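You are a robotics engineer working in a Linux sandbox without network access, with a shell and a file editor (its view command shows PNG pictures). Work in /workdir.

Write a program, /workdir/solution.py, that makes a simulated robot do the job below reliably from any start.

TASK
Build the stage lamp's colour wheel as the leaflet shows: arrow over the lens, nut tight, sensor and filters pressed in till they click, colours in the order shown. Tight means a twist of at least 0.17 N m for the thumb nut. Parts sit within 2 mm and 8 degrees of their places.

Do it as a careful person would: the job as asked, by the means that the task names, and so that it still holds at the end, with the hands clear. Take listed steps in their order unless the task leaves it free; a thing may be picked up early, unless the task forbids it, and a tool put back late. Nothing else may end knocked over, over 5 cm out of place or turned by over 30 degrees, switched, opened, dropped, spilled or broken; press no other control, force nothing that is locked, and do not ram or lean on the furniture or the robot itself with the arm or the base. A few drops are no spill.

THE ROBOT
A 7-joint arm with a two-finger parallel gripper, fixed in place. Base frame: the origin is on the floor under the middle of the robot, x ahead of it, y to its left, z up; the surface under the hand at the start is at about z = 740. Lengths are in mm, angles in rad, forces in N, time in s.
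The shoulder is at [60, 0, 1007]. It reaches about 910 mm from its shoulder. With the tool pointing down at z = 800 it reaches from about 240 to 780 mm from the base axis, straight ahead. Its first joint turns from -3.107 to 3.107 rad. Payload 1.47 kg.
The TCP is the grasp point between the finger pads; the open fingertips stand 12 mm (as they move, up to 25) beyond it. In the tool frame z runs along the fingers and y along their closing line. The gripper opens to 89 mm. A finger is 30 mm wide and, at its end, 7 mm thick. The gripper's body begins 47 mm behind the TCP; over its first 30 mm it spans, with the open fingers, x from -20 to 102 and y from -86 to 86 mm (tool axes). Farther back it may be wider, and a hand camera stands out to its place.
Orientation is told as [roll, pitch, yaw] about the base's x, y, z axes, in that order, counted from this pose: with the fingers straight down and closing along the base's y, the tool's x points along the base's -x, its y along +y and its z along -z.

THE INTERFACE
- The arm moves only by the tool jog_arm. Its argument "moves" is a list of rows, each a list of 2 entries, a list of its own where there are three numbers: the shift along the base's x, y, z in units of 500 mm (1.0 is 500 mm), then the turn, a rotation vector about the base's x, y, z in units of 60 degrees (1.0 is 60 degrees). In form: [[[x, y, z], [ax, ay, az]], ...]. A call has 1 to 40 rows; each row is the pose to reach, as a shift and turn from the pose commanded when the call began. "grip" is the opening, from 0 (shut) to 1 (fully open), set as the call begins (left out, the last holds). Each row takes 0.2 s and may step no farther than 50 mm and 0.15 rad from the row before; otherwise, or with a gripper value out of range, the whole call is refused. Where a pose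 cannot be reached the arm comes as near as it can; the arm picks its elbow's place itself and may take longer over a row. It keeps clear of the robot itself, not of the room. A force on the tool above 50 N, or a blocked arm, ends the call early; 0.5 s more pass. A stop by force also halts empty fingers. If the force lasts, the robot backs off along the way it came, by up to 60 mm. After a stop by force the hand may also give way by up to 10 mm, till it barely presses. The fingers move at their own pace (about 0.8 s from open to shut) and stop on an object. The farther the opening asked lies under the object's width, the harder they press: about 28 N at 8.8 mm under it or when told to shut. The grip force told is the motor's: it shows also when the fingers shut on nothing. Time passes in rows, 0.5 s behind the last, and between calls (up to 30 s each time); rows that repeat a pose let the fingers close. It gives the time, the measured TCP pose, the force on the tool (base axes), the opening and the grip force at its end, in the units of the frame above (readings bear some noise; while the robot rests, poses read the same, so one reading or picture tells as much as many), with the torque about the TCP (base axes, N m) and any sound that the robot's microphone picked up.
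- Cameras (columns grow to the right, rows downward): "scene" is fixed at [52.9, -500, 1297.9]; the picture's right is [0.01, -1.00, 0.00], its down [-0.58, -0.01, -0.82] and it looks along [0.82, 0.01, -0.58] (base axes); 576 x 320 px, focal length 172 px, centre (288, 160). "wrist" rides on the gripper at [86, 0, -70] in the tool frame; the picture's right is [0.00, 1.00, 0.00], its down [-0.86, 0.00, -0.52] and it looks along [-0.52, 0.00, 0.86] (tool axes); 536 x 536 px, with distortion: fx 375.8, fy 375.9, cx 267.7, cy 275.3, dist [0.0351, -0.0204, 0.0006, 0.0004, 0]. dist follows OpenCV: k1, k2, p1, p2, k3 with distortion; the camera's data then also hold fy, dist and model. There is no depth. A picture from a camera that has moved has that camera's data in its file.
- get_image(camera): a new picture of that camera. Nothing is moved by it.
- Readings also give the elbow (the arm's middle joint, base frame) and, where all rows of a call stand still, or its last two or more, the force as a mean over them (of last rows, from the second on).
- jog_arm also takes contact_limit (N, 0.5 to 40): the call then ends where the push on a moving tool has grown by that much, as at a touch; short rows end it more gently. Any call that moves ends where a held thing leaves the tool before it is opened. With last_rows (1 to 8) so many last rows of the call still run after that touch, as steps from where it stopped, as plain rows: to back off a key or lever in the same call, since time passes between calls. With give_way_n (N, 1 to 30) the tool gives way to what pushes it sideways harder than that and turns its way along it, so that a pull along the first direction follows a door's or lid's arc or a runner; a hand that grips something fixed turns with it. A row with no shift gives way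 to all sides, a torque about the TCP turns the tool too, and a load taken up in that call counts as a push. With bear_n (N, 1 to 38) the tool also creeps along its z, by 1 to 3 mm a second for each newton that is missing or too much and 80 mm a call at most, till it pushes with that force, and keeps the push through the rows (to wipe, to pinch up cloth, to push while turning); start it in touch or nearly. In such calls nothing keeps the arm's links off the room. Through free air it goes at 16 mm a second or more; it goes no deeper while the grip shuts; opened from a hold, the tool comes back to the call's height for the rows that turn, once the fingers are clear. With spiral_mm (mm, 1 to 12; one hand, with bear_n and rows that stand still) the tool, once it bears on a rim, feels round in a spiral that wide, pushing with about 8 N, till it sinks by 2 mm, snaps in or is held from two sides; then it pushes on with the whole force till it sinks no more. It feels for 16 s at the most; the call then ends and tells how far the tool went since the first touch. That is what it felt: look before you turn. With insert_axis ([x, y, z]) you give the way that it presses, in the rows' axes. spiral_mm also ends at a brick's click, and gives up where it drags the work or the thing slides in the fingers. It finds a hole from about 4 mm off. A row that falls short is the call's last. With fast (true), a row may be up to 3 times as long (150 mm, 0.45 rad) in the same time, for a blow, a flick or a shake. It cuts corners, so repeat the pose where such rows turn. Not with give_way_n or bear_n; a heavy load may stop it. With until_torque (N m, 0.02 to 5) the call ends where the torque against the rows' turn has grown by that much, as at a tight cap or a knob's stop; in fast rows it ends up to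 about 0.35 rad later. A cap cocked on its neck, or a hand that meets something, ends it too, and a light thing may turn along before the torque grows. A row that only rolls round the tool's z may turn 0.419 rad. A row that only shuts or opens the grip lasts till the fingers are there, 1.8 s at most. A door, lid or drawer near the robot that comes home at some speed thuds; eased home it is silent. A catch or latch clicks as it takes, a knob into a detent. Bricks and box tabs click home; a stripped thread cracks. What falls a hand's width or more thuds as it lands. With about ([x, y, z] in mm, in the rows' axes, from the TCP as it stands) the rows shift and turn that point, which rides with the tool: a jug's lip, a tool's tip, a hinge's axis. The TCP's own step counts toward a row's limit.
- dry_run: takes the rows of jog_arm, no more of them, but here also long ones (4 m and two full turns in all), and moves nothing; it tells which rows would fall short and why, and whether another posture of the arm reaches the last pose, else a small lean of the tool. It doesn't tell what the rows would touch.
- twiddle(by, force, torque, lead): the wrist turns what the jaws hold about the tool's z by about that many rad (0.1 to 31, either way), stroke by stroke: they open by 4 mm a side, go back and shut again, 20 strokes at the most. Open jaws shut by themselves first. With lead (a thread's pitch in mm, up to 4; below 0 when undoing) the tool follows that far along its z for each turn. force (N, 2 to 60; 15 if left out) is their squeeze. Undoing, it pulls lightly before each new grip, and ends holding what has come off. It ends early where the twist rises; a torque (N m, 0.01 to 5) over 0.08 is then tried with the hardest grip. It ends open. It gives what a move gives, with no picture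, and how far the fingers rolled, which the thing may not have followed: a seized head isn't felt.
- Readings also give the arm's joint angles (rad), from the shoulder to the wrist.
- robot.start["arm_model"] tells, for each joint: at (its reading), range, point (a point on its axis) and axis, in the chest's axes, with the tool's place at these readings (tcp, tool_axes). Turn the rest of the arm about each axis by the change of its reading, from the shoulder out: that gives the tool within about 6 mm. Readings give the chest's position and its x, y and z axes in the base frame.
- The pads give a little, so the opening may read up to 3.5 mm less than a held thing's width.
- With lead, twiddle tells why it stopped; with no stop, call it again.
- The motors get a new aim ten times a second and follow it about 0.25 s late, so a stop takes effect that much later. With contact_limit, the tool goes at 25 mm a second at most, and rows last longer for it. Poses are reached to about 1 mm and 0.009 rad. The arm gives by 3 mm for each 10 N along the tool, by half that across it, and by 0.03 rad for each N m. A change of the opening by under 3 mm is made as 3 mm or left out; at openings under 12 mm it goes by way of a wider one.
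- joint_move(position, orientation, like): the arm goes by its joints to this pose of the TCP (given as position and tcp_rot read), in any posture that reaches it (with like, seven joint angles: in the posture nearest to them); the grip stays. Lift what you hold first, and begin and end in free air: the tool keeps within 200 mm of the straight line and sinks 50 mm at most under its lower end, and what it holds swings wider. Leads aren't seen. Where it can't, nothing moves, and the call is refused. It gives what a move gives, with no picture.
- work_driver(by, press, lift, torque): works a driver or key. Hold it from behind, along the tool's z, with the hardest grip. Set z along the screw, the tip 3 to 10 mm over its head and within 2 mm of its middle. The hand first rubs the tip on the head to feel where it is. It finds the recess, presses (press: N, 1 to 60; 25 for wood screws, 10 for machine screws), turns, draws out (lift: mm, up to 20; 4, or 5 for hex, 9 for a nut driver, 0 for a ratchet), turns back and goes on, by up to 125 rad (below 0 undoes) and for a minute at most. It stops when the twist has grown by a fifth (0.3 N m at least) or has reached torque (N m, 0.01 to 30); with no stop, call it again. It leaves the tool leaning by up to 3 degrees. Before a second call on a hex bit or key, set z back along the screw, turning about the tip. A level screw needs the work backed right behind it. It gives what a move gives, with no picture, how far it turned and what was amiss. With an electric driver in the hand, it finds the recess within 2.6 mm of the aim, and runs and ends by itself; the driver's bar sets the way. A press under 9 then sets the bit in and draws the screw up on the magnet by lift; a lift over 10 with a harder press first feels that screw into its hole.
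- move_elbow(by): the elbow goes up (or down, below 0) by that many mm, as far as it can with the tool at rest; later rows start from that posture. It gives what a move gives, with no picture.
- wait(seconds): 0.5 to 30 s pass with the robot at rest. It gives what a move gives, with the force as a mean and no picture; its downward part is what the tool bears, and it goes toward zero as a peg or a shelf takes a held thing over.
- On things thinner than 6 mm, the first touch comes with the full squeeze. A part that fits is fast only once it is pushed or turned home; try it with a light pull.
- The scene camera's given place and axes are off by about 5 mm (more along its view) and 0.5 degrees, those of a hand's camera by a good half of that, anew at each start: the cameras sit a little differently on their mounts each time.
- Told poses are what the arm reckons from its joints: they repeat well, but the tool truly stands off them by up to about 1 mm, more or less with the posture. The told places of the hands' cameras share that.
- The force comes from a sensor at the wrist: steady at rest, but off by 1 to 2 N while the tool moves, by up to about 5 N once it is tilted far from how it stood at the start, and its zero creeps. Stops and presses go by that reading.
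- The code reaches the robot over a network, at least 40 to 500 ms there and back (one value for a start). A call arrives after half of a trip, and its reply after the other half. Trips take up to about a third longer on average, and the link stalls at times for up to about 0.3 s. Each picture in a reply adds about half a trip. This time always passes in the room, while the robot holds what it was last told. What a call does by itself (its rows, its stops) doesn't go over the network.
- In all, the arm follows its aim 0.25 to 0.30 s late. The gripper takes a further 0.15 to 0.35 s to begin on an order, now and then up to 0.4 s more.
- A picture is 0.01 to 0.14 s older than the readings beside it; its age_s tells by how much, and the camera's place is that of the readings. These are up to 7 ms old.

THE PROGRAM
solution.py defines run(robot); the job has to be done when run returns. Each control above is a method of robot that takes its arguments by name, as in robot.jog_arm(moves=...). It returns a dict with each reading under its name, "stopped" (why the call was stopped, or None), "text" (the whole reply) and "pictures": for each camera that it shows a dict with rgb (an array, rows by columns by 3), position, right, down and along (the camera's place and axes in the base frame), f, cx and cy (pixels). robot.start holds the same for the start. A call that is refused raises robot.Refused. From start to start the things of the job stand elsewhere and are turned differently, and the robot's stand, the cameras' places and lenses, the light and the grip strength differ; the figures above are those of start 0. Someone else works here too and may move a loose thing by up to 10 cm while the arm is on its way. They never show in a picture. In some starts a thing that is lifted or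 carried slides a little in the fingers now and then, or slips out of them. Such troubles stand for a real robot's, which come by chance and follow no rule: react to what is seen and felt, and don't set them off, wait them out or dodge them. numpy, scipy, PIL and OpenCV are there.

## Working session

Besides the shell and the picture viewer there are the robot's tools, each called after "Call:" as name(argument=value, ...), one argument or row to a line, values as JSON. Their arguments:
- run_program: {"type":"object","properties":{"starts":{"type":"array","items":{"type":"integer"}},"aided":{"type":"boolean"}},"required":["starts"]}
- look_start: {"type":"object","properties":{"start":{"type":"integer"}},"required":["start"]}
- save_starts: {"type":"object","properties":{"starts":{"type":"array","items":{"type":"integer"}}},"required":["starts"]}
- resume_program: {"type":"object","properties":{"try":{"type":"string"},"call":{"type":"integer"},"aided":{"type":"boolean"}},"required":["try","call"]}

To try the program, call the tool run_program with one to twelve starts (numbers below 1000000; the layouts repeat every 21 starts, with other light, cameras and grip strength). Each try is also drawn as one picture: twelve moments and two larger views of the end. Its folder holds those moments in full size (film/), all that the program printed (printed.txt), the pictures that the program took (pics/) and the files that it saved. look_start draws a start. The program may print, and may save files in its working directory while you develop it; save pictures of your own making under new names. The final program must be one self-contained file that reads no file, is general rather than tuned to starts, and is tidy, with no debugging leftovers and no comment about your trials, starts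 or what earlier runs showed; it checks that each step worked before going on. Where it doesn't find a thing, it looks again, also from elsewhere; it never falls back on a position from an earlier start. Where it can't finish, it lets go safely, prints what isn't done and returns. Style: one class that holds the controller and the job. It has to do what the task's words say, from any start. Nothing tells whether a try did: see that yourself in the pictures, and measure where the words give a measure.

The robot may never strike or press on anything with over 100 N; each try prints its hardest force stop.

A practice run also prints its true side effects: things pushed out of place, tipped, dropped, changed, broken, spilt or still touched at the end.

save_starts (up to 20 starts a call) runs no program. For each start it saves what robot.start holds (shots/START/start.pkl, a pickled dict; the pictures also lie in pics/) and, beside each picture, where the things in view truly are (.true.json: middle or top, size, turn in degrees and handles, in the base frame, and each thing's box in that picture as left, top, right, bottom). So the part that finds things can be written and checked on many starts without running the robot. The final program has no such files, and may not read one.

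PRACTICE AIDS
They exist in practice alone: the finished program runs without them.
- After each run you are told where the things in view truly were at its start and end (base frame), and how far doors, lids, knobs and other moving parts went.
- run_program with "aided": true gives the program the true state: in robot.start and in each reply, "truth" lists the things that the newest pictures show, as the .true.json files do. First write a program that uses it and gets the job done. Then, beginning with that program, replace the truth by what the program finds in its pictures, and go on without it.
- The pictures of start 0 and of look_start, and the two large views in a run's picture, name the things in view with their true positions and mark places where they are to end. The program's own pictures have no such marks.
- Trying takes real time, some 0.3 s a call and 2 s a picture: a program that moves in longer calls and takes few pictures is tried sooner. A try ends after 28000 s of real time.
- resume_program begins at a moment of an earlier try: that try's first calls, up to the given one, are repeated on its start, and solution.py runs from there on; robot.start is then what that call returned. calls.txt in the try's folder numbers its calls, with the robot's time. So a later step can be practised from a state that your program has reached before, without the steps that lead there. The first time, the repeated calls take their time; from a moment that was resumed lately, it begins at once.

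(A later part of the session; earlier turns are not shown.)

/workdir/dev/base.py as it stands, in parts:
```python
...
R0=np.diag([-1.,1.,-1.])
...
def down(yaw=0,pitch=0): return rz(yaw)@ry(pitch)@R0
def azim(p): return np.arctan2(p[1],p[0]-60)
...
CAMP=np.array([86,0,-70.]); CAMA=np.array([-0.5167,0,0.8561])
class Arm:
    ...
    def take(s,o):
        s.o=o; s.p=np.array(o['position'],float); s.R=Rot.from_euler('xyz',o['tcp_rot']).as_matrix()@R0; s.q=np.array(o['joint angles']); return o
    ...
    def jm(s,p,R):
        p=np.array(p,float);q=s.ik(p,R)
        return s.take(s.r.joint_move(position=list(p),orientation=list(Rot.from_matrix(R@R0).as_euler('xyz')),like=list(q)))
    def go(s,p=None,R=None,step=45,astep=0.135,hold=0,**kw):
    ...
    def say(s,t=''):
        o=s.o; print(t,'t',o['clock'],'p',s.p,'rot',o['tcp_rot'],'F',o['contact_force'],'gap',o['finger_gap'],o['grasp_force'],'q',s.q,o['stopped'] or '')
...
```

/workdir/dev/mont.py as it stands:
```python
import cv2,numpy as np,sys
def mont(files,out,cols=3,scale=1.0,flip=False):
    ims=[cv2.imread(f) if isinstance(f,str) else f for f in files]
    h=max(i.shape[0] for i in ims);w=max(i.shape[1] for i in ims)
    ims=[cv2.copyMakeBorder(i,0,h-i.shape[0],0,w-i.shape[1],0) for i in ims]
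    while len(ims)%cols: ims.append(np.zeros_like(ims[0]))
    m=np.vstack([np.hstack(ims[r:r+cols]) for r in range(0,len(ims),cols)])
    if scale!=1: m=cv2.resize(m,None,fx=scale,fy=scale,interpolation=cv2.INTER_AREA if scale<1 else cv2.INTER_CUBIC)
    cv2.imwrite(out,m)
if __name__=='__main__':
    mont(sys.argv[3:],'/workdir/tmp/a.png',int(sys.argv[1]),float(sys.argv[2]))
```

View /workdir/tmp/a.png

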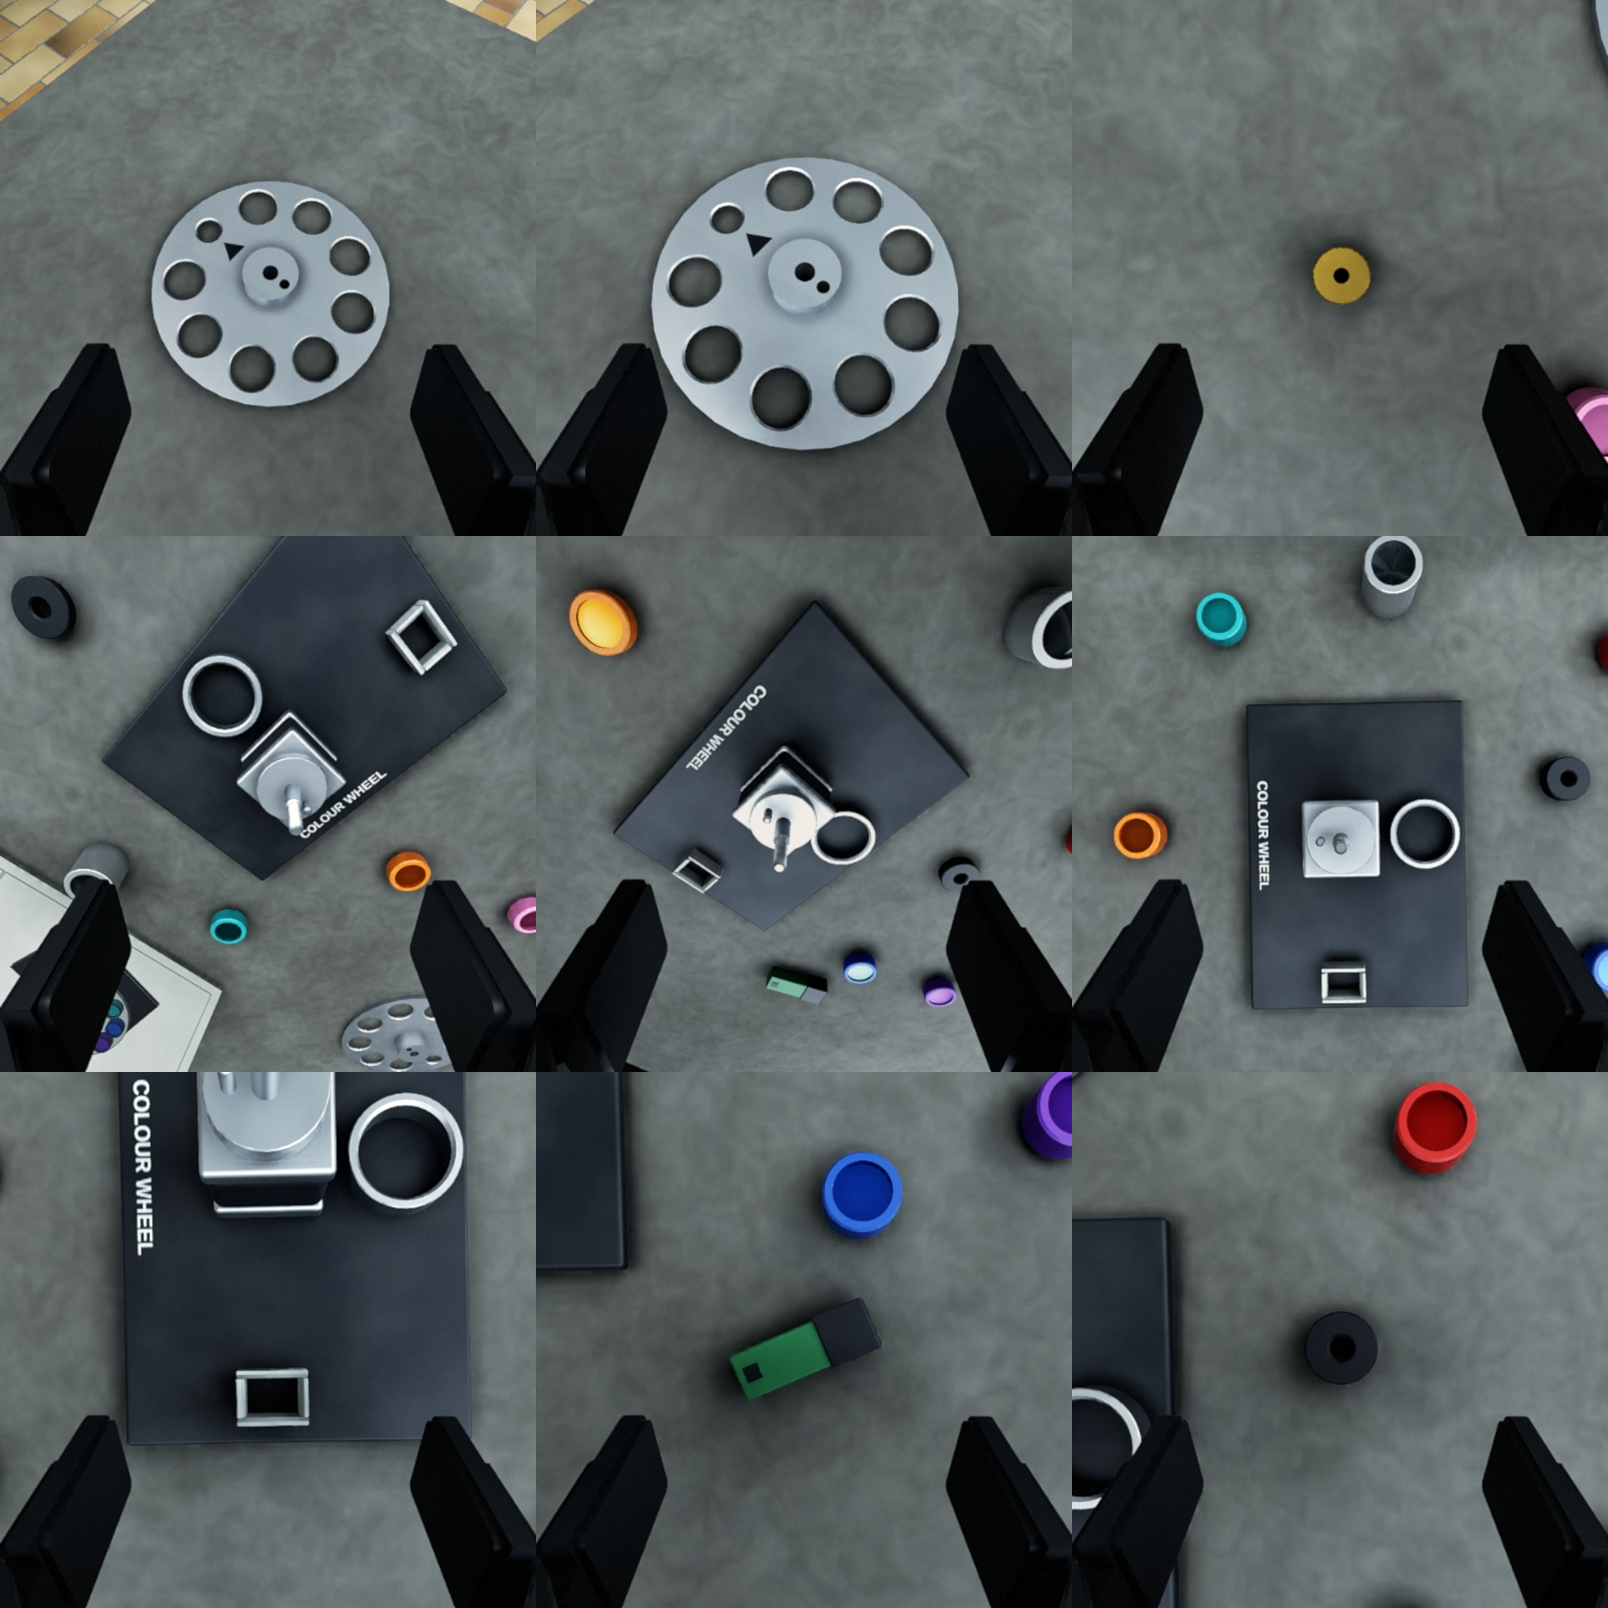

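```bash
cd /workdir; cat > dev/vis.py <<'EOF'
import numpy as np, cv2, pickle
from scipy.spatial.transform import Rotation as Rot
np.set_printoptions(precision=2,suppress=True,linewidth=160)
def rv(v): return Rot.from_rotvec(v).as_matrix()
class View:
    def __init__(s,pic):
        s.rgb=pic['rgb']; s.p0=np.array(pic['position'],float)
        R=np.array([pic['right'],pic['down'],pic['along']],float).T
        u,_,v=np.linalg.svd(R); s.R0=u@v
        s.f=np.array([pic['f'],pic.get('fy',pic['f'])]); s.c=np.array([pic['cx'],pic['cy']]); s.k=np.array(pic.get('dist',np.zeros(5)),float)
        s.mount(np.zeros(6))
    def mount(s,m):
        s.p=s.p0+s.R0@m[:3]; s.R=s.R0@rv(m[3:6]/300); return s
    def proj(s,P):
        c=(np.asarray(P,float)-s.p)@s.R; z=np.maximum(c[...,2],1e-3); x=c[...,0]/z; y=c[...,1]/z
        r=np.minimum(x*x+y*y,2); k=s.k; g=1+k[0]*r+k[1]*r*r+k[4]*r**3
        return np.stack([x*g+2*k[2]*x*y+k[3]*(r+2*x*x),y*g+k[2]*(r+2*y*y)+2*k[3]*x*y],-1)*s.f+s.c
    def ray(s,uv):
        K=np.array([[s.f[0],0,s.c[0]],[0,s.f[1],s.c[1]],[0,0,1]])
        n=cv2.undistortPoints(np.array(uv,float).reshape(-1,1,2),K,s.k).reshape(-1,2)
        return np.c_[n,np.ones(len(n))]@s.R.T
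    def hit(s,uv,z):
        r=s.ray(uv); return s.p+r*((z-s.p[2])/r[:,2:])
    def ortho(s,c,z,half,res,yaw=0):
        g=np.arange(-half,half+1e-6,res); X,Y=np.meshgrid(g,-g)
        P=np.stack([c[0]+np.cos(yaw)*X-np.sin(yaw)*Y,c[1]+np.sin(yaw)*X+np.cos(yaw)*Y,np.full_like(X,z)],-1)
        uv=s.proj(P).astype(np.float32)
        return cv2.remap(s.rgb,uv[...,0],uv[...,1],cv2.INTER_CUBIC)
def load(f):
    d=pickle.load(open(f,'rb')); v=View(d['pic']); v.d=d; return v
EOF
python3 - <<'EOF'
import sys; sys.path.insert(0,'/workdir/dev')
from vis import *; from mont import mont
d='/workdir/runs/005_start0/'
v=load(d+'motor4.pkl'); print(v.d['keys'], v.d['R'].T@(v.p-v.d['pos']), v.d['R'].T@v.R)
def tri(obs):
    A=np.zeros((3,3));b=np.zeros(3)
    for n,uv in obs:
        v=load(d+n+'.pkl'); r=v.ray([uv])[0]; r/=np.linalg.norm(r); M=np.eye(3)-np.outer(r,r); A+=M;b+=M@v.p
    return np.linalg.solve(A,b)
print('ring',tri([('motor0',(222,159)),('motor2',(307,301)),('motor4',(353,297)),('sock',(406,79))]))
print('sock',tri([('motor0',(421,101)),('motor2',(161,337)),('motor4',(272,450)),('sock',(272,326))]))
print('flange',tri([('motor0',(292,251)),('motor2',(246,284)),('motor4',(270,304))]))
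print('tip',tri([('motor0',(296,292)),('motor2',(243,329)),('motor4',(268,312))]))
ims=[]
for n,z,c,h in [('motor4',745,(600,182),110),('motor4',790,(628,192),40),('disc2',743,(740,519),80),('disc2',758,(740,519),20),('sock',755,(535,192),25),('sock',755,(628,140),30)]:
    v=load(d+n+'.pkl'); ims.append(v.ortho(c,z,h,h/250)[...,::-1].copy())
mont(ims,'/workdir/tmp/a.png')
EOF
```

```text
['stopped', 'text', 'taken', 'truth', 'pictures'] [ 85.41  -0.12 -69.39] [[ 0.   -0.86 -0.52]
 [ 1.    0.    0.  ]
 [-0.   -0.52  0.86]]
ring [613.92 139.53 754.56]
sock [520.55 189.7  756.46]
flange [612.38 192.29 790.67]
tip [612.54 192.54 828.64]
```

View /workdir/tmp/a.png

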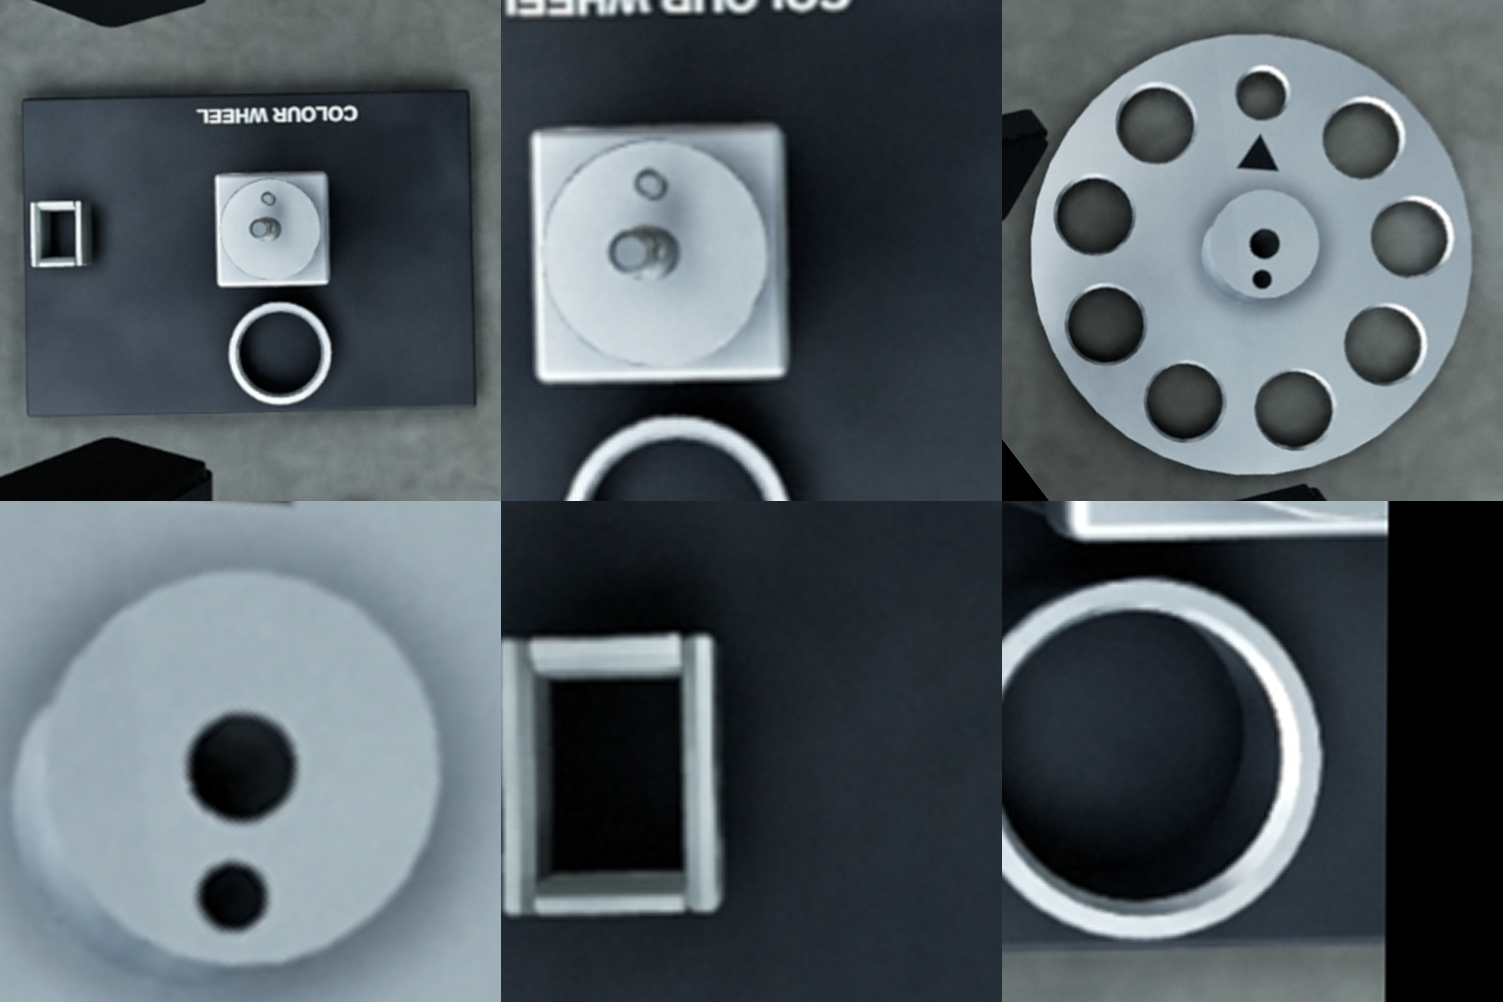

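```bash
cd /workdir; cat dev/base.py > solution.py; cat >> solution.py <<'EOF'
def run(robot):
    a=Arm(robot)
    a.jm([450,-100,1000],down(np.pi))
    def err(p,R): return (a.p-p), Rot.from_matrix(a.R@R.T).as_rotvec()*1000
    for p,R in [([450,-150,850],down(np.pi)),([550,-250,800],down(2.0)),([400,-300,800],down(4.0))]:
        p=np.array(p,float)
        a.go(p,R); print('A',*err(p,R),a.o['clock'])
        a.take(robot.wait(seconds=0.5)); print('w',*err(p,R))
        for k in range(4):
            a.go(p,R); print(' ',*err(p,R),a.o['clock'])
        for k in range(3):
            a.take(robot.jog_arm(moves=[[[0,0,0],[0,0,0]]])); print(' zero',*err(p,R))
        for k in range(8):
            a.take(robot.jog_arm(moves=[[[0.2/500,0,0],[0,0,0]]])); print(' +.2x',*err(p,R))
        for k in range(4):
            a.take(robot.jog_arm(moves=[[[0,0,-5/500],[0,0,0]]])); print(' -5z',*err(p,R))
    a.go([400,-300,770],grip=0.2,hold=5)
    a.go([400,-300,755],step=2,contact_limit=3); a.say()
    for k in range(6):
        a.take(robot.jog_arm(moves=[[[0,0,-1/500],[0,0,0]]]*3)); a.say(str(a.o['mean force']))
    a.go([400,-300,780]); a.say()
    a.go([400,-300,780]); a.say()
    a.go([400,-300,767]); a.say()
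    a.take(robot.jog_arm(moves=[[[0,0,0],[0,0,0]]]*10,bear_n=20)); a.say();print(a.o['text'])
    a.take(robot.jog_arm(moves=[[[0,0,0],[0,0,0]]]*3)); a.say()
    a.go([400,-300,780]); a.say()
    print(robot.dry_run(moves=[[[1,0,0],[0,0,0]]]))
EOF
```

```text
(no output)
```

Call:
run_program(
  starts=[0],
  aided=true,
)

```text
start 0: the program ran to its end; ended at 103 s after 79 calls; force stops 0; side effects: none; picture: runs/006_start0/film.png
truly, at the start (base frame, mm): motor plate middle [600.0, 182.0, 786.0], turned -179.0 degrees; lens barrel middle [772.0, 163.0, 755.0], turned 72.0 degrees; wheel disc middle [740.0, 519.0, 749.0], turned -4.0 degrees; clamp collar middle [650.0, 48.0, 744.0], turned 165.0 degrees; wheel sensor middle [473.0, 42.0, 747.0], turned 113.0 degrees; thumb nut middle [528.0, 543.0, 747.0], turned -38.0 degrees; red filter middle [732.0, 13.0, 747.0], turned 169.0 degrees; orange filter middle [612.0, 321.0, 747.0], turned -62.0 degrees; yellow filter middle [629.0, -212.0, 747.0], turned -154.0 degrees; green filter middle [481.0, 323.0, 747.0], turned -147.0 degrees; blue filter middle [530.0, 21.0, 747.0], turned 33.0 degrees; purple filter middle [561.0, -56.0, 747.0], turned -173.0 degrees; pink filter middle [568.0, 424.0, 747.0], turned 7.0 degrees
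truly, at the end (base frame, mm): motor plate middle [600.0, 182.0, 786.0], turned -179.0 degrees; lens barrel middle [772.0, 163.0, 755.0], turned 72.0 degrees; wheel sensor middle [473.0, 42.0, 747.0], turned 113.0 degrees; thumb nut middle [528.0, 543.0, 747.0], turned -38.0 degrees; green filter middle [481.0, 323.0, 747.0], turned -147.0 degrees; pink filter middle [568.0, 424.0, 747.0], turned 7.0 degrees; new impeller middle [530.0, -725.0, 753.0], turned -90.0 degrees
 q [-0.77  0.32  0.05  2.3  -0.03  0.52 -1.56] 
 t 102.1 p [ 396.8 -297.5  769.1] rot [0.004, -0.002, -2.281] F [0.2, 0.2, 0.2] gap 18.4 0.0 q [-0.77  0.29  0.05  2.33 -0.03  0.52 -1.56] 
{'stopped': None, 'text': 'would fall short: row 1 (row 1: the arm is stretched; short by 175.0 mm and 0.0 rad; no clear posture reaches the last pose from here)', 'would fall short': 'row 1 (row 1: the arm is stretched; short by 175.0 mm and 0.0 rad; no clear posture reaches the last pose from here)', 'truth': [{'name': 'motor plate', 'centre': [600.0, 182.0, 786.0], 'size': [197.0, 140.0, 92.0], 'yaw': -179.0, 'tilt': 0, 'foot_top_z': [740.0, 832.0]}, {'name': 'lens barrel', 'centre': [772.0, 163.0, 755.0], 'size': [34.0, 34.0, 30.0], 'yaw': 72.0, 'tilt': 0, 'foot_top_z': [740.0, 770.0]}, {'name': 'wheel disc', 'centre': [740.0, 519.0, 749.0], 'size': [142.0, 142.0, 18.0], 'yaw': -4.0, 'tilt': 0, 'foot_top_z': [740.0, 758.0]}, {'name': 'clamp collar', 'centre': [650.0, 48.0, 744.0], 'size': [28.0, 28.0, 9.0], 'yaw': 165.0, 'tilt': 0, 'foot_top_z': [740.0, 749.0]}, {'name': 'wheel sensor', 'centre': [473.0, 42.0, 747.0], 'size': [14.0, 20.0, 54.0], 'yaw': 113.0, 'tilt': 92, 'foot_top_z': [739.0, 755.0]}, {'name': 'thumb nut', 'centre': [528.0, 543.0, 747.0], 'size': [24.0, 24.0, 15.0], 'yaw': -38.0, 'tilt': 0, 'foot_top_z':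 [740.0, 755.0]}, {'name': 'red filter', 'centre': [732.0, 13.0, 747.0], 'size': [29.0, 29.0, 14.0], 'yaw': 169.0, 'tilt': 0, 'foot_top_z': [740.0, 754.0]}, {'name': 'orange filter', 'centre': [612.0, 321.0, 747.0], 'size': [29.0, 29.0, 14.0], 'yaw': -62.0, 'tilt': 0, 'foot_top_z': [740.0, 754.0]}, {'name': 'yellow filter', 'centre': [629.0, -212.0, 747.0], 'size': [29.0, 29.0, 14.0], 'yaw': -154.0, 'tilt': 0, 'foot_top_z': [740.0, 754.0]}, {'name': 'green filter', 'centre': [481.0, 323.0, 747.0], 'size': [29.0, 29.0, 14.0], 'yaw': -147.0, 'tilt': 0, 'foot_top_z': [740.0, 754.0]}, {'name': 'blue filter', 'centre': [530.0, 21.0, 747.0], 'size': [29.0, 29.0, 14.0], 'yaw': 33.0, 'tilt': 0, 'foot_top_z': [740.0, 754.0]}, {'name': 'purple filter', 'centre': [561.0, -56.0, 747.0], 'size': [29.0, 29.0, 14.0], 'yaw': -173.0, 'tilt': 0, 'foot_top_z': [740.0, 754.0]}, {'name': 'pink filter', 'centre': [568.0, 424.0, 747.0], 'size': [29.0, 29.0, 14.0], 'yaw': 7.0, 'tilt': 0, 'foot_top_z': [740.0, 754.0]}, {'name': 'new impeller', 'centre': [530.0, -725.0, 753.0], 'size': [48.0, 48.0, 26.0], 'yaw': -90.0, 'tilt': 0, 'foot_top_z': [740.0, 766.0]}], 'pictures': {}}
```

```bash
cd /workdir; cat runs/006_start0/printed.txt | cut -c1-170 | head -80
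```

```text
A [-0.2 -0.1 -0.1] [-0.    4.    1.59] 5.9
w [-0.3 -0.3  0.2] [-2.   -0.    2.59]
  [-0.1  0.8  0.3] [-2.    0.01 -6.59] 8.3
  [ 0.  -0.7 -0.6] [ 9.   -0.   -0.41] 9.5
  [0.6 0.6 0.5] [-5.   2.  -0.4] 10.6
  [-0.5  0.4 -0.7] [-5.    2.   -0.59] 11.8
 zero [-0.3  0.4 -0.5] [-5.   1.   0.6]
 zero [-0.3  0.4 -0.5] [-5.   1.   0.6]
 zero [-0.3  0.4 -0.5] [-5.   1.   0.6]
 +.2x [-0.3  0.4 -0.5] [-5.   1.   0.6]
 +.2x [-0.3  0.4 -0.5] [-5.   1.   0.6]
 +.2x [ 0.8 -0.9 -0.6] [-5.   -0.    0.41]
 +.2x [ 0.7 -0.8 -0.7] [-5.   2.  -0.4]
 +.2x [ 0.7 -0.8 -0.7] [-5.   2.  -0.4]
 +.2x [ 0.7 -0.8 -0.7] [-5.   2.  -0.4]
 +.2x [ 0.7 -0.8 -0.7] [-5.   2.  -0.4]
 +.2x [ 1.7 -0.7 -0.5] [-5.   2.  -0.4]
 -5z [ 1.1 -0.1 -5.6] [-5.   2.  -0.4]
 -5z [  1.3  -0.7 -10.9] [-5.   2.  -0.4]
 -5z [  1.5  -0.3 -15.4] [-5.    0.   -0.41]
 -5z [  1.4  -0.2 -20.7] [-5.   2.  -0.4]
A [ 0.3 -0.1 -0.1] [ 1.24 -2.73 -3.  ] 31.1
w [-0.1  0.  -0.1] [-0.57 -3.56  0.  ]
  [ 0.   0.  -0.2] [-0.57 -3.56  0.  ] 33.6
  [-0.1  0.  -0.2] [-0.57 -3.56  0.  ] 34.8
  [ 0.  -0.3  1.1] [-0.26  5.38  0.01] 36.0
  [-0.2 -0.1  0. ] [-0.15 -4.47  0.  ] 37.1
 zero [ 0.  -0.1 -0.2] [-0.15 -4.47  0.  ]
 zero [ 0.  -0.1 -0.1] [-0.15 -4.47  0.  ]
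 zero [ 0.  -0.1 -0.1] [-0.15 -4.47  0.  ]
 +.2x [ 0.  -0.1 -0.1] [-0.15 -4.47  0.  ]
 +.2x [ 0.  -0.1 -0.1] [-0.15 -4.47  0.  ]
 +.2x [ 1.1  0.  -0.2] [-0.15 -4.47  0.  ]
 +.2x [ 1.  -0.1 -0.2] [-0.15 -4.47  0.  ]
 +.2x [ 1.  -0.1 -0.3] [-0.15 -4.47  0.  ]
 +.2x [ 1.  -0.1 -0.2] [-0.15 -4.47  0.  ]
 +.2x [ 1.  -0.1 -0.3] [-0.15 -4.47  0.  ]
 +.2x [ 2.  -0.1  0. ] [-0.15 -4.47  0.  ]
 -5z [ 1.2 -0.1 -5.7] [ 0.83 -1.82  0.  ]
 -5z [  2.    0.1 -10.5] [ 1.66 -3.64  0.  ]
 -5z [  1.9  -0.1 -15.6] [ 0.83 -1.82  0.  ]
 -5z [  2.1  -0.3 -20.8] [-0.15 -4.47  0.  ]
A [-0.3  1.3  0.3] [-3.26 -3.79  4.19] 57.8
w [-0.2  0.9  0.3] [-3.27 -3.78  0.19]
  [ 0.  -0.5  0.5] [-5.3   4.58  0.19] 60.2
  [-0.3 -0.3 -0.7] [ 5.3  -4.58  0.19] 61.4
  [0.5 0.1 0.6] [4.58 5.3  0.19] 62.5
  [-1.   0.5 -0.9] [-3.27 -3.78  0.19] 63.6
 zero [-0.7  0.2 -0.6] [-3.27 -3.78  0.19]
 zero [-0.8  0.3 -0.6] [-3.27 -3.78  0.19]
 zero [-0.8  0.3 -0.6] [-3.27 -3.78  0.19]
 +.2x [-0.8  0.3 -0.6] [-3.27 -3.78  0.19]
 +.2x [ 0.4  0.5 -0.6] [-3.27 -3.78  0.19]
 +.2x [ 0.2  0.5 -0.6] [-3.27 -3.78  0.19]
 +.2x [ 0.2  0.5 -0.6] [-3.27 -3.78  0.19]
 +.2x [ 0.2  0.5 -0.6] [-3.27 -3.78  0.19]
 +.2x [ 0.2  0.5 -0.6] [-3.27 -3.78  0.19]
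 +.2x [ 1.4  0.3 -0.4] [-3.27 -3.78  0.19]
 +.2x [ 1.2  0.3 -0.4] [-3.27 -3.78  0.19]
 -5z [ 1.6  0.4 -5.2] [-3.27 -3.78  0.19]
 -5z [  1.1   0.4 -10.4] [-3.27 -3.78  0.19]
 -5z [  1.2   0.4 -15.2] [-3.27 -3.78  0.19]
 -5z [  0.6   0.3 -20.9] [-3.27 -3.78  0.19]
 t 84.2 p [ 400.4 -299.9  765.1] rot [0.002, 0.0, -2.283] F [0.0, 0.7, 1.1] gap 18.1 0.6 q [-0.78  0.31  0.05  2.31 -0.03  0.52 -1.56] stopped in row 5: the force on the 
[-0.3, 0.73, 3.0] t 85.7 p [ 400.5 -299.9  765.1] rot [0.002, 0.0, -2.283] F [-0.2, 0.7, 3.1] gap 18.1 0.8 q [-0.78  0.31  0.05  2.31 -0.03  0.52 -1.56] 
[-1.07, 1.36, 5.39] t 87.2 p [ 400.6 -300.   765.1] rot [0.002, 0.0, -2.283] F [-1.1, 1.4, 5.4] gap 18.1 0.8 q [-0.78  0.31  0.05  2.31 -0.03  0.52 -1.56] 
[-1.86, 2.1, 7.61] t 88.7 p [ 400.7 -300.1  765. ] rot [0.0, 0.0, -2.283] F [-2.0, 2.2, 7.5] gap 18.4 1.2 q [-0.78  0.31  0.05  2.31 -0.03  0.52 -1.56] 
[-2.88, 2.97, 9.99] t 90.2 p [ 400.7 -300.1  765. ] rot [0.0, 0.0, -2.283] F [-3.0, 2.8, 10.0] gap 18.4 1.9 q [-0.78  0.31  0.05  2.31 -0.03  0.52 -1.56] 
[-3.72, 3.7, 12.2] t 91.8 p [ 400.7 -300.2  765. ] rot [0.0, 0.0, -2.283] F [-3.9, 3.7, 12.2] gap 18.4 1.5 q [-0.78  0.31  0.05  2.31 -0.03  0.52 -1.56] 
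[-4.34, 4.25, 14.31] t 93.2 p [ 400.8 -300.2  765. ] rot [0.0, 0.0, -2.283] F [-4.4, 4.3, 14.4] gap 18.9 2.2 q [-0.78  0.31  0.05  2.3  -0.03  0.53 -1.56] 
 t 94.3 p [ 399.1 -300.   773.3] rot [0.002, 0.0, -2.283] F [0.1, 0.3, 0.4] gap 18.1 0.1 q [-0.78  0.29  0.05  2.31 -0.03  0.54 -1.56] 
 t 95.5 p [ 400.5 -299.9  780.9] rot [0.004, 0.0, -2.283] F [0.3, 0.2, -0.1] gap 18.1 0.1 q [-0.78  0.27  0.05  2.31 -0.03  0.56 -1.56] 
 t 96.6 p [ 400.2 -299.9  766.8] rot [0.004, 0.0, -2.283] F [-0.1, 0.2, 0.5] gap 18.1 0.1 q [-0.77  0.3   0.05  2.31 -0.03  0.52 -1.56] 
 t 99.5 p [ 402.8 -302.2  765. ] rot [0.006, 0.0, -2.281] F [-2.1, 3.5, 20.8] gap 18.9 2.1 q [-0.77  0.32  0.05  2.3  -0.03  0.52 -1.56] 
clock: 99.5
position: [402.8, -302.2, 765.0]
tcp_rot: [0.006, 0.0, -2.281]
contact_force: [-2.1, 3.5, 20.8]
mean force: [-3.24, 3.63, 17.74]
moment: [0.25, 0.3, -0.03]
```

```bash
cd /workdir; cat dev/base.py > solution.py; cat >> solution.py <<'EOF'
def run(robot):
    a=Arm(robot); T={}
    def upd(t):
        for x in t: T[x['name']]=x
    upd(robot.start['truth'])
    def snap(n):
        a.snap(n); upd(pickle.load(open(n+'.pkl','rb'))['truth'])
    pol=lambda az,r,z: np.array([60+r*np.cos(az),r*np.sin(az),z])
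    azs=[-0.55,-0.07,0.41,0.89]
    if azim(a.p)>0.2: azs=azs[::-1]
    for i,az in enumerate(azs):
        if i==0: a.jm(pol(az,520,1050),down(az+np.pi,0.54))
        else: a.go(pol(az,520,1050),down(az+np.pi,0.54),hold=1)
        snap(f's{i}')
    c=np.array(T['motor plate']['centre']); az=azim(c)
    for i,d in enumerate([2.25,0.75,-0.75,-2.25]):
        R=down(az+np.pi+d); p=np.r_[c[:2],885]-R@[55,0,0]
        if i==0: a.go(p+[0,0,60],R)
        a.go(p,R,hold=1); snap(f'p{i}')
    for k,n in enumerate(['wheel disc','wheel sensor','clamp collar','thumb nut','lens barrel','red filter','pink filter','teal filter']):
        if n not in T: continue
        c=np.array(T[n]['centre']); az=azim(c); r=np.hypot(c[0]-60,c[1])
        a.go([a.p[0],a.p[1],900])
        if r<690:
            R=down(az+np.pi+[0,1.5,-1.5][(k+int(c[0]))%3]); p=np.r_[c[:2],870]-R@[55 if k else 0,0,0]
        else:
            R=down(az+np.pi,0.6 if r<800 else 0.8); p=c-R@CAMA*200-R@CAMP; p[2]=max(p[2],850)
        a.go(p+[0,0,30],R); a.go(p,R,hold=1); snap(n.replace(' ','_'))
    pickle.dump(T,open('truth.pkl','wb'))
    print(len(T),T.get('leaflet'))
EOF
```

```text
(no output)
```

Call:
run_program(
  starts=[1,2,3,4,5,6],
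  aided=true,
)

```text
start 1: the program ran to its end; ended at 71 s after 51 calls; force stops 0; side effects: none; picture: runs/007_start1/film.png
truly, at the start (base frame, mm): motor plate middle [632.0, 5.0, 786.0], turned -80.0 degrees; lens barrel middle [708.0, 181.0, 755.0], turned 93.0 degrees; wheel disc middle [824.0, 368.0, 749.0], turned 114.0 degrees; clamp collar middle [465.0, 12.0, 744.0], turned -25.0 degrees; wheel sensor middle [783.0, -224.0, 747.0], turned -64.0 degrees; red filter middle [521.0, -288.0, 747.0], turned -128.0 degrees; yellow filter middle [767.0, -48.0, 747.0], turned -117.0 degrees; blue filter middle [644.0, -214.0, 747.0], turned 38.0 degrees; purple filter middle [486.0, 76.0, 747.0], turned -177.0 degrees
truly, at the end (base frame, mm): motor plate middle [632.0, 5.0, 786.0], turned -80.0 degrees; lens barrel middle [708.0, 181.0, 755.0], turned 93.0 degrees; wheel disc middle [824.0, 368.0, 749.0], turned 114.0 degrees; wheel sensor middle [783.0, -224.0, 747.0], turned -64.0 degrees; red filter middle [521.0, -288.0, 747.0], turned -128.0 degrees; teal filter middle [550.0, 437.0, 747.0], turned -55.0 degrees; blue filter middle [644.0, -214.0, 747.0], turned 38.0 degrees
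15 {'name': 'leaflet', 'centre': [909.0, 10.0, 873.0], 'size': [420.0, 193.0, 265.0], 'yaw': -90.0, 'tilt': 0, 'foot_top_z': [740.0, 1005.0]}

start 2: the program ran to its end; ended at 75 s after 51 calls; force stops 0; side effects: none; picture: runs/007_start2/film.png
truly, at the start (base frame, mm): motor plate middle [583.0, 84.0, 786.0], turned -96.0 degrees; lens barrel middle [407.0, 80.0, 755.0], turned 65.0 degrees; wheel disc middle [680.0, 340.0, 749.0], turned -90.0 degrees; clamp collar middle [564.0, -275.0, 744.0], turned -106.0 degrees; wheel sensor middle [679.0, -94.0, 747.0], turned 92.0 degrees; thumb nut middle [521.0, 460.0, 747.0], turned 98.0 degrees; red filter middle [690.0, -219.0, 747.0], turned 84.0 degrees; orange filter middle [520.0, 379.0, 747.0], turned -58.0 degrees; yellow filter middle [526.0, -148.0, 747.0], turned -27.0 degrees; green filter middle [507.0, 322.0, 747.0], turned -10.0 degrees; teal filter middle [467.0, 495.0, 747.0], turned -96.0 degrees; blue filter middle [700.0, -17.0, 747.0], turned 162.0 degrees; purple filter middle [722.0, 186.0, 747.0], turned -158.0 degrees; pink filter middle [510.0, 238.0, 747.0], turned -6.0 degrees
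truly, at the end (base frame, mm): motor plate middle [583.0, 84.0, 786.0], turned -96.0 degrees; lens barrel middle [407.0, 80.0, 755.0], turned 65.0 degrees; wheel disc middle [680.0, 340.0, 749.0], turned -90.0 degrees; thumb nut middle [521.0, 460.0, 747.0], turned 98.0 degrees; orange filter middle [520.0, 379.0, 747.0], turned -58.0 degrees; green filter middle [507.0, 322.0, 747.0], turned -10.0 degrees; teal filter middle [467.0, 495.0, 747.0], turned -96.0 degrees; pink filter middle [510.0, 238.0, 747.0], turned -6.0 degrees
15 {'name': 'leaflet', 'centre': [863.0, 72.0, 873.0], 'size': [420.0, 193.0, 265.0], 'yaw': -90.0, 'tilt': 0, 'foot_top_z': [740.0, 1005.0]}

start 3: the program ran to its end; ended at 85 s after 51 calls; force stops 0; side effects: none; picture: runs/007_start3/film.png
truly, at the start (base frame, mm): motor plate middle [399.0, 64.0, 786.0], turned -53.0 degrees; lens barrel middle [555.0, 104.0, 755.0], turned -10.0 degrees; wheel disc middle [590.0, 525.0, 749.0], turned -84.0 degrees; clamp collar middle [531.0, -242.0, 744.0], turned 68.0 degrees; wheel sensor middle [637.0, -110.0, 747.0], turned 37.0 degrees; thumb nut middle [552.0, 339.0, 747.0], turned 79.0 degrees; red filter middle [709.0, 92.0, 747.0], turned 109.0 degrees; orange filter middle [629.0, 141.0, 747.0], turned -108.0 degrees; yellow filter middle [379.0, -108.0, 747.0], turned -65.0 degrees; green filter middle [543.0, 275.0, 747.0], turned 169.0 degrees; teal filter middle [575.0, 185.0, 747.0], turned 68.0 degrees; blue filter middle [626.0, -31.0, 747.0], turned 150.0 degrees; purple filter middle [692.0, -1.0, 747.0], turned -147.0 degrees; pink filter middle [757.0, 241.0, 747.0], turned -83.0 degrees
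truly, at the end (base frame, mm): motor plate middle [399.0, 64.0, 786.0], turned -53.0 degrees; lens barrel middle [555.0, 104.0, 755.0], turned -10.0 degrees; wheel disc middle [590.0, 525.0, 749.0], turned -84.0 degrees; thumb nut middle [552.0, 339.0, 747.0], turned 79.0 degrees; red filter middle [709.0, 92.0, 747.0], turned 109.0 degrees; orange filter middle [629.0, 141.0, 747.0], turned -108.0 degrees; yellow filter middle [379.0, -108.0, 747.0], turned -65.0 degrees; green filter middle [543.0, 275.0, 747.0], turned 169.0 degrees; teal filter middle [575.0, 185.0, 747.0], turned 68.0 degrees; pink filter middle [757.0, 241.0, 747.0], turned -83.0 degrees; leaflet middle [903.0, 93.0, 873.0], turned -91.0 degrees
15 {'name': 'leaflet', 'centre': [903.0, 93.0, 873.0], 'size': [420.0, 193.0, 265.0], 'yaw': -91.0, 'tilt': 0, 'foot_top_z': [740.0, 1005.0]}

start 4: the program ran to its end; ended at 98 s after 55 calls; force stops 0; side effects: none; picture: runs/007_start4/film.png
truly, at the start (base frame, mm): motor plate middle [463.0, 188.0, 786.0], turned 64.0 degrees; lens barrel middle [565.0, 5.0, 755.0], turned -9.0 degrees; wheel disc middle [727.0, 466.0, 749.0], turned -45.0 degrees; clamp collar middle [623.0, 131.0, 744.0], turned 63.0 degrees; wheel sensor middle [559.0, -94.0, 747.0], turned 4.0 degrees; thumb nut middle [481.0, 392.0, 747.0], turned -103.0 degrees; red filter middle [777.0, -193.0, 747.0], turned -16.0 degrees; orange filter middle [658.0, 186.0, 747.0], turned -143.0 degrees; yellow filter middle [392.0, -44.0, 747.0], turned -48.0 degrees; green filter middle [434.0, 421.0, 747.0], turned 88.0 degrees; teal filter middle [738.0, 212.0, 747.0], turned 11.0 degrees; blue filter middle [760.0, -137.0, 747.0], turned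 91.0 degrees; purple filter middle [712.0, -30.0, 747.0], turned -151.0 degrees; pink filter middle [418.0, 505.0, 747.0], turned -40.0 degrees
truly, at the end (base frame, mm): motor plate middle [463.0, 188.0, 786.0], turned 64.0 degrees; lens barrel middle [565.0, 5.0, 755.0], turned -9.0 degrees; wheel disc middle [727.0, 466.0, 749.0], turned -45.0 degrees; clamp collar middle [623.0, 131.0, 744.0], turned 63.0 degrees; wheel sensor middle [559.0, -94.0, 747.0], turned 4.0 degrees; thumb nut middle [481.0, 392.0, 747.0], turned -103.0 degrees; orange filter middle [658.0, 186.0, 747.0], turned -143.0 degrees; yellow filter middle [392.0, -44.0, 747.0], turned -48.0 degrees; green filter middle [434.0, 421.0, 747.0], turned 88.0 degrees; teal filter middle [738.0, 212.0, 747.0], turned 11.0 degrees; purple filter middle [712.0, -30.0, 747.0], turned -151.0 degrees; pink filter middle [418.0, 505.0, 747.0], turned -40.0 degrees; leaflet middle [896.0, 112.0, 873.0], turned -86.0 degrees
15 {'name': 'leaflet', 'centre': [896.0, 112.0, 873.0], 'size': [420.0, 193.0, 265.0], 'yaw': -86.0, 'tilt': 0, 'foot_top_z': [740.0, 1005.0]}

start 5: the program ran to its end; ended at 85 s after 51 calls; force stops 0; side effects: none; picture: runs/007_start5/film.png
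truly, at the start (base frame, mm): motor plate middle [418.0, 182.0, 786.0], turned -95.0 degrees; lens barrel middle [663.0, 79.0, 755.0], turned 105.0 degrees; wheel disc middle [631.0, 581.0, 749.0], turned -97.0 degrees; clamp collar middle [778.0, -26.0, 744.0], turned -22.0 degrees; wheel sensor middle [611.0, 257.0, 747.0], turned -148.0 degrees; red filter middle [563.0, -9.0, 747.0], turned 117.0 degrees; orange filter middle [404.0, 623.0, 747.0], turned 161.0 degrees; yellow filter middle [594.0, 131.0, 747.0], turned 172.0 degrees; green filter middle [452.0, 516.0, 747.0], turned -162.0 degrees; teal filter middle [537.0, 406.0, 747.0], turned -130.0 degrees; blue filter middle [574.0, 66.0, 747.0], turned -174.0 degrees; purple filter middle [685.0, 228.0, 747.0], turned 177.0 degrees; pink filter middle [627.0, 354.0, 747.0], turned -66.0 degrees
truly, at the end (base frame, mm): motor plate middle [418.0, 182.0, 786.0], turned -95.0 degrees; lens barrel middle [663.0, 79.0, 755.0], turned 105.0 degrees; wheel disc middle [631.0, 581.0, 749.0], turned -97.0 degrees; clamp collar middle [778.0, -26.0, 744.0], turned -22.0 degrees; wheel sensor middle [611.0, 257.0, 747.0], turned -148.0 degrees; red filter middle [563.0, -9.0, 747.0], turned 117.0 degrees; orange filter middle [404.0, 623.0, 747.0], turned 161.0 degrees; yellow filter middle [594.0, 131.0, 747.0], turned 172.0 degrees; green filter middle [452.0, 516.0, 747.0], turned -162.0 degrees; teal filter middle [537.0, 406.0, 747.0], turned -130.0 degrees; blue filter middle [574.0, 66.0, 747.0], turned -174.0 degrees; purple filter middle [685.0, 228.0, 747.0], turned 177.0 degrees; pink filter middle [627.0, 354.0, 747.0], turned -66.0 degrees; leaflet middle [859.0, 248.0, 873.0], turned -91.0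 degrees
16 {'name': 'leaflet', 'centre': [859.0, 248.0, 873.0], 'size': [420.0, 193.0, 265.0], 'yaw': -91.0, 'tilt': 0, 'foot_top_z': [740.0, 1005.0]}

start 6: the program ran to its end; ended at 80 s after 52 calls; force stops 0; side effects: none; picture: runs/007_start6/film.png
truly, at the start (base frame, mm): motor plate middle [583.0, 173.0, 786.0], turned 84.0 degrees; lens barrel middle [564.0, -62.0, 755.0], turned -73.0 degrees; wheel disc middle [585.0, 394.0, 749.0], turned -172.0 degrees; clamp collar middle [632.0, -7.0, 744.0], turned 85.0 degrees; wheel sensor middle [373.0, 33.0, 747.0], turned 162.0 degrees; thumb nut middle [398.0, 284.0, 747.0], turned 120.0 degrees; red filter middle [717.0, -95.0, 747.0], turned 73.0 degrees; orange filter middle [417.0, 177.0, 747.0], turned 144.0 degrees; yellow filter middle [701.0, 206.0, 747.0], turned 166.0 degrees; green filter middle [439.0, 388.0, 747.0], turned -53.0 degrees; teal filter middle [597.0, 590.0, 747.0], turned 97.0 degrees; blue filter middle [339.0, 122.0, 747.0], turned 72.0 degrees; purple filter middle [732.0, 56.0, 747.0], turned -99.0 degrees; pink filter middle [381.0, 453.0, 747.0], turned 165.0 degrees
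truly, at the end (base frame, mm): motor plate middle [583.0, 173.0, 786.0], turned 84.0 degrees; wheel disc middle [585.0, 394.0, 749.0], turned -172.0 degrees; wheel sensor middle [373.0, 33.0, 747.0], turned 162.0 degrees; thumb nut middle [398.0, 284.0, 747.0], turned 120.0 degrees; orange filter middle [417.0, 177.0, 747.0], turned 144.0 degrees; green filter middle [439.0, 388.0, 747.0], turned -53.0 degrees; teal filter middle [597.0, 590.0, 747.0], turned 97.0 degrees; blue filter middle [339.0, 122.0, 747.0], turned 72.0 degrees; pink filter middle [381.0, 453.0, 747.0], turned 165.0 degrees
15 {'name': 'leaflet', 'centre': [884.0, 70.0, 873.0], 'size': [420.0, 193.0, 265.0], 'yaw': -94.0, 'tilt': 0, 'foot_top_z': [740.0, 1005.0]}
```

```bash
cd /workdir; python3 dev/mont.py 4 0.85 runs/007_start1/s?.png runs/007_start4/s?.png runs/007_start3/p?.png runs/007_start6/p?.png
```

```text
(no output)
```

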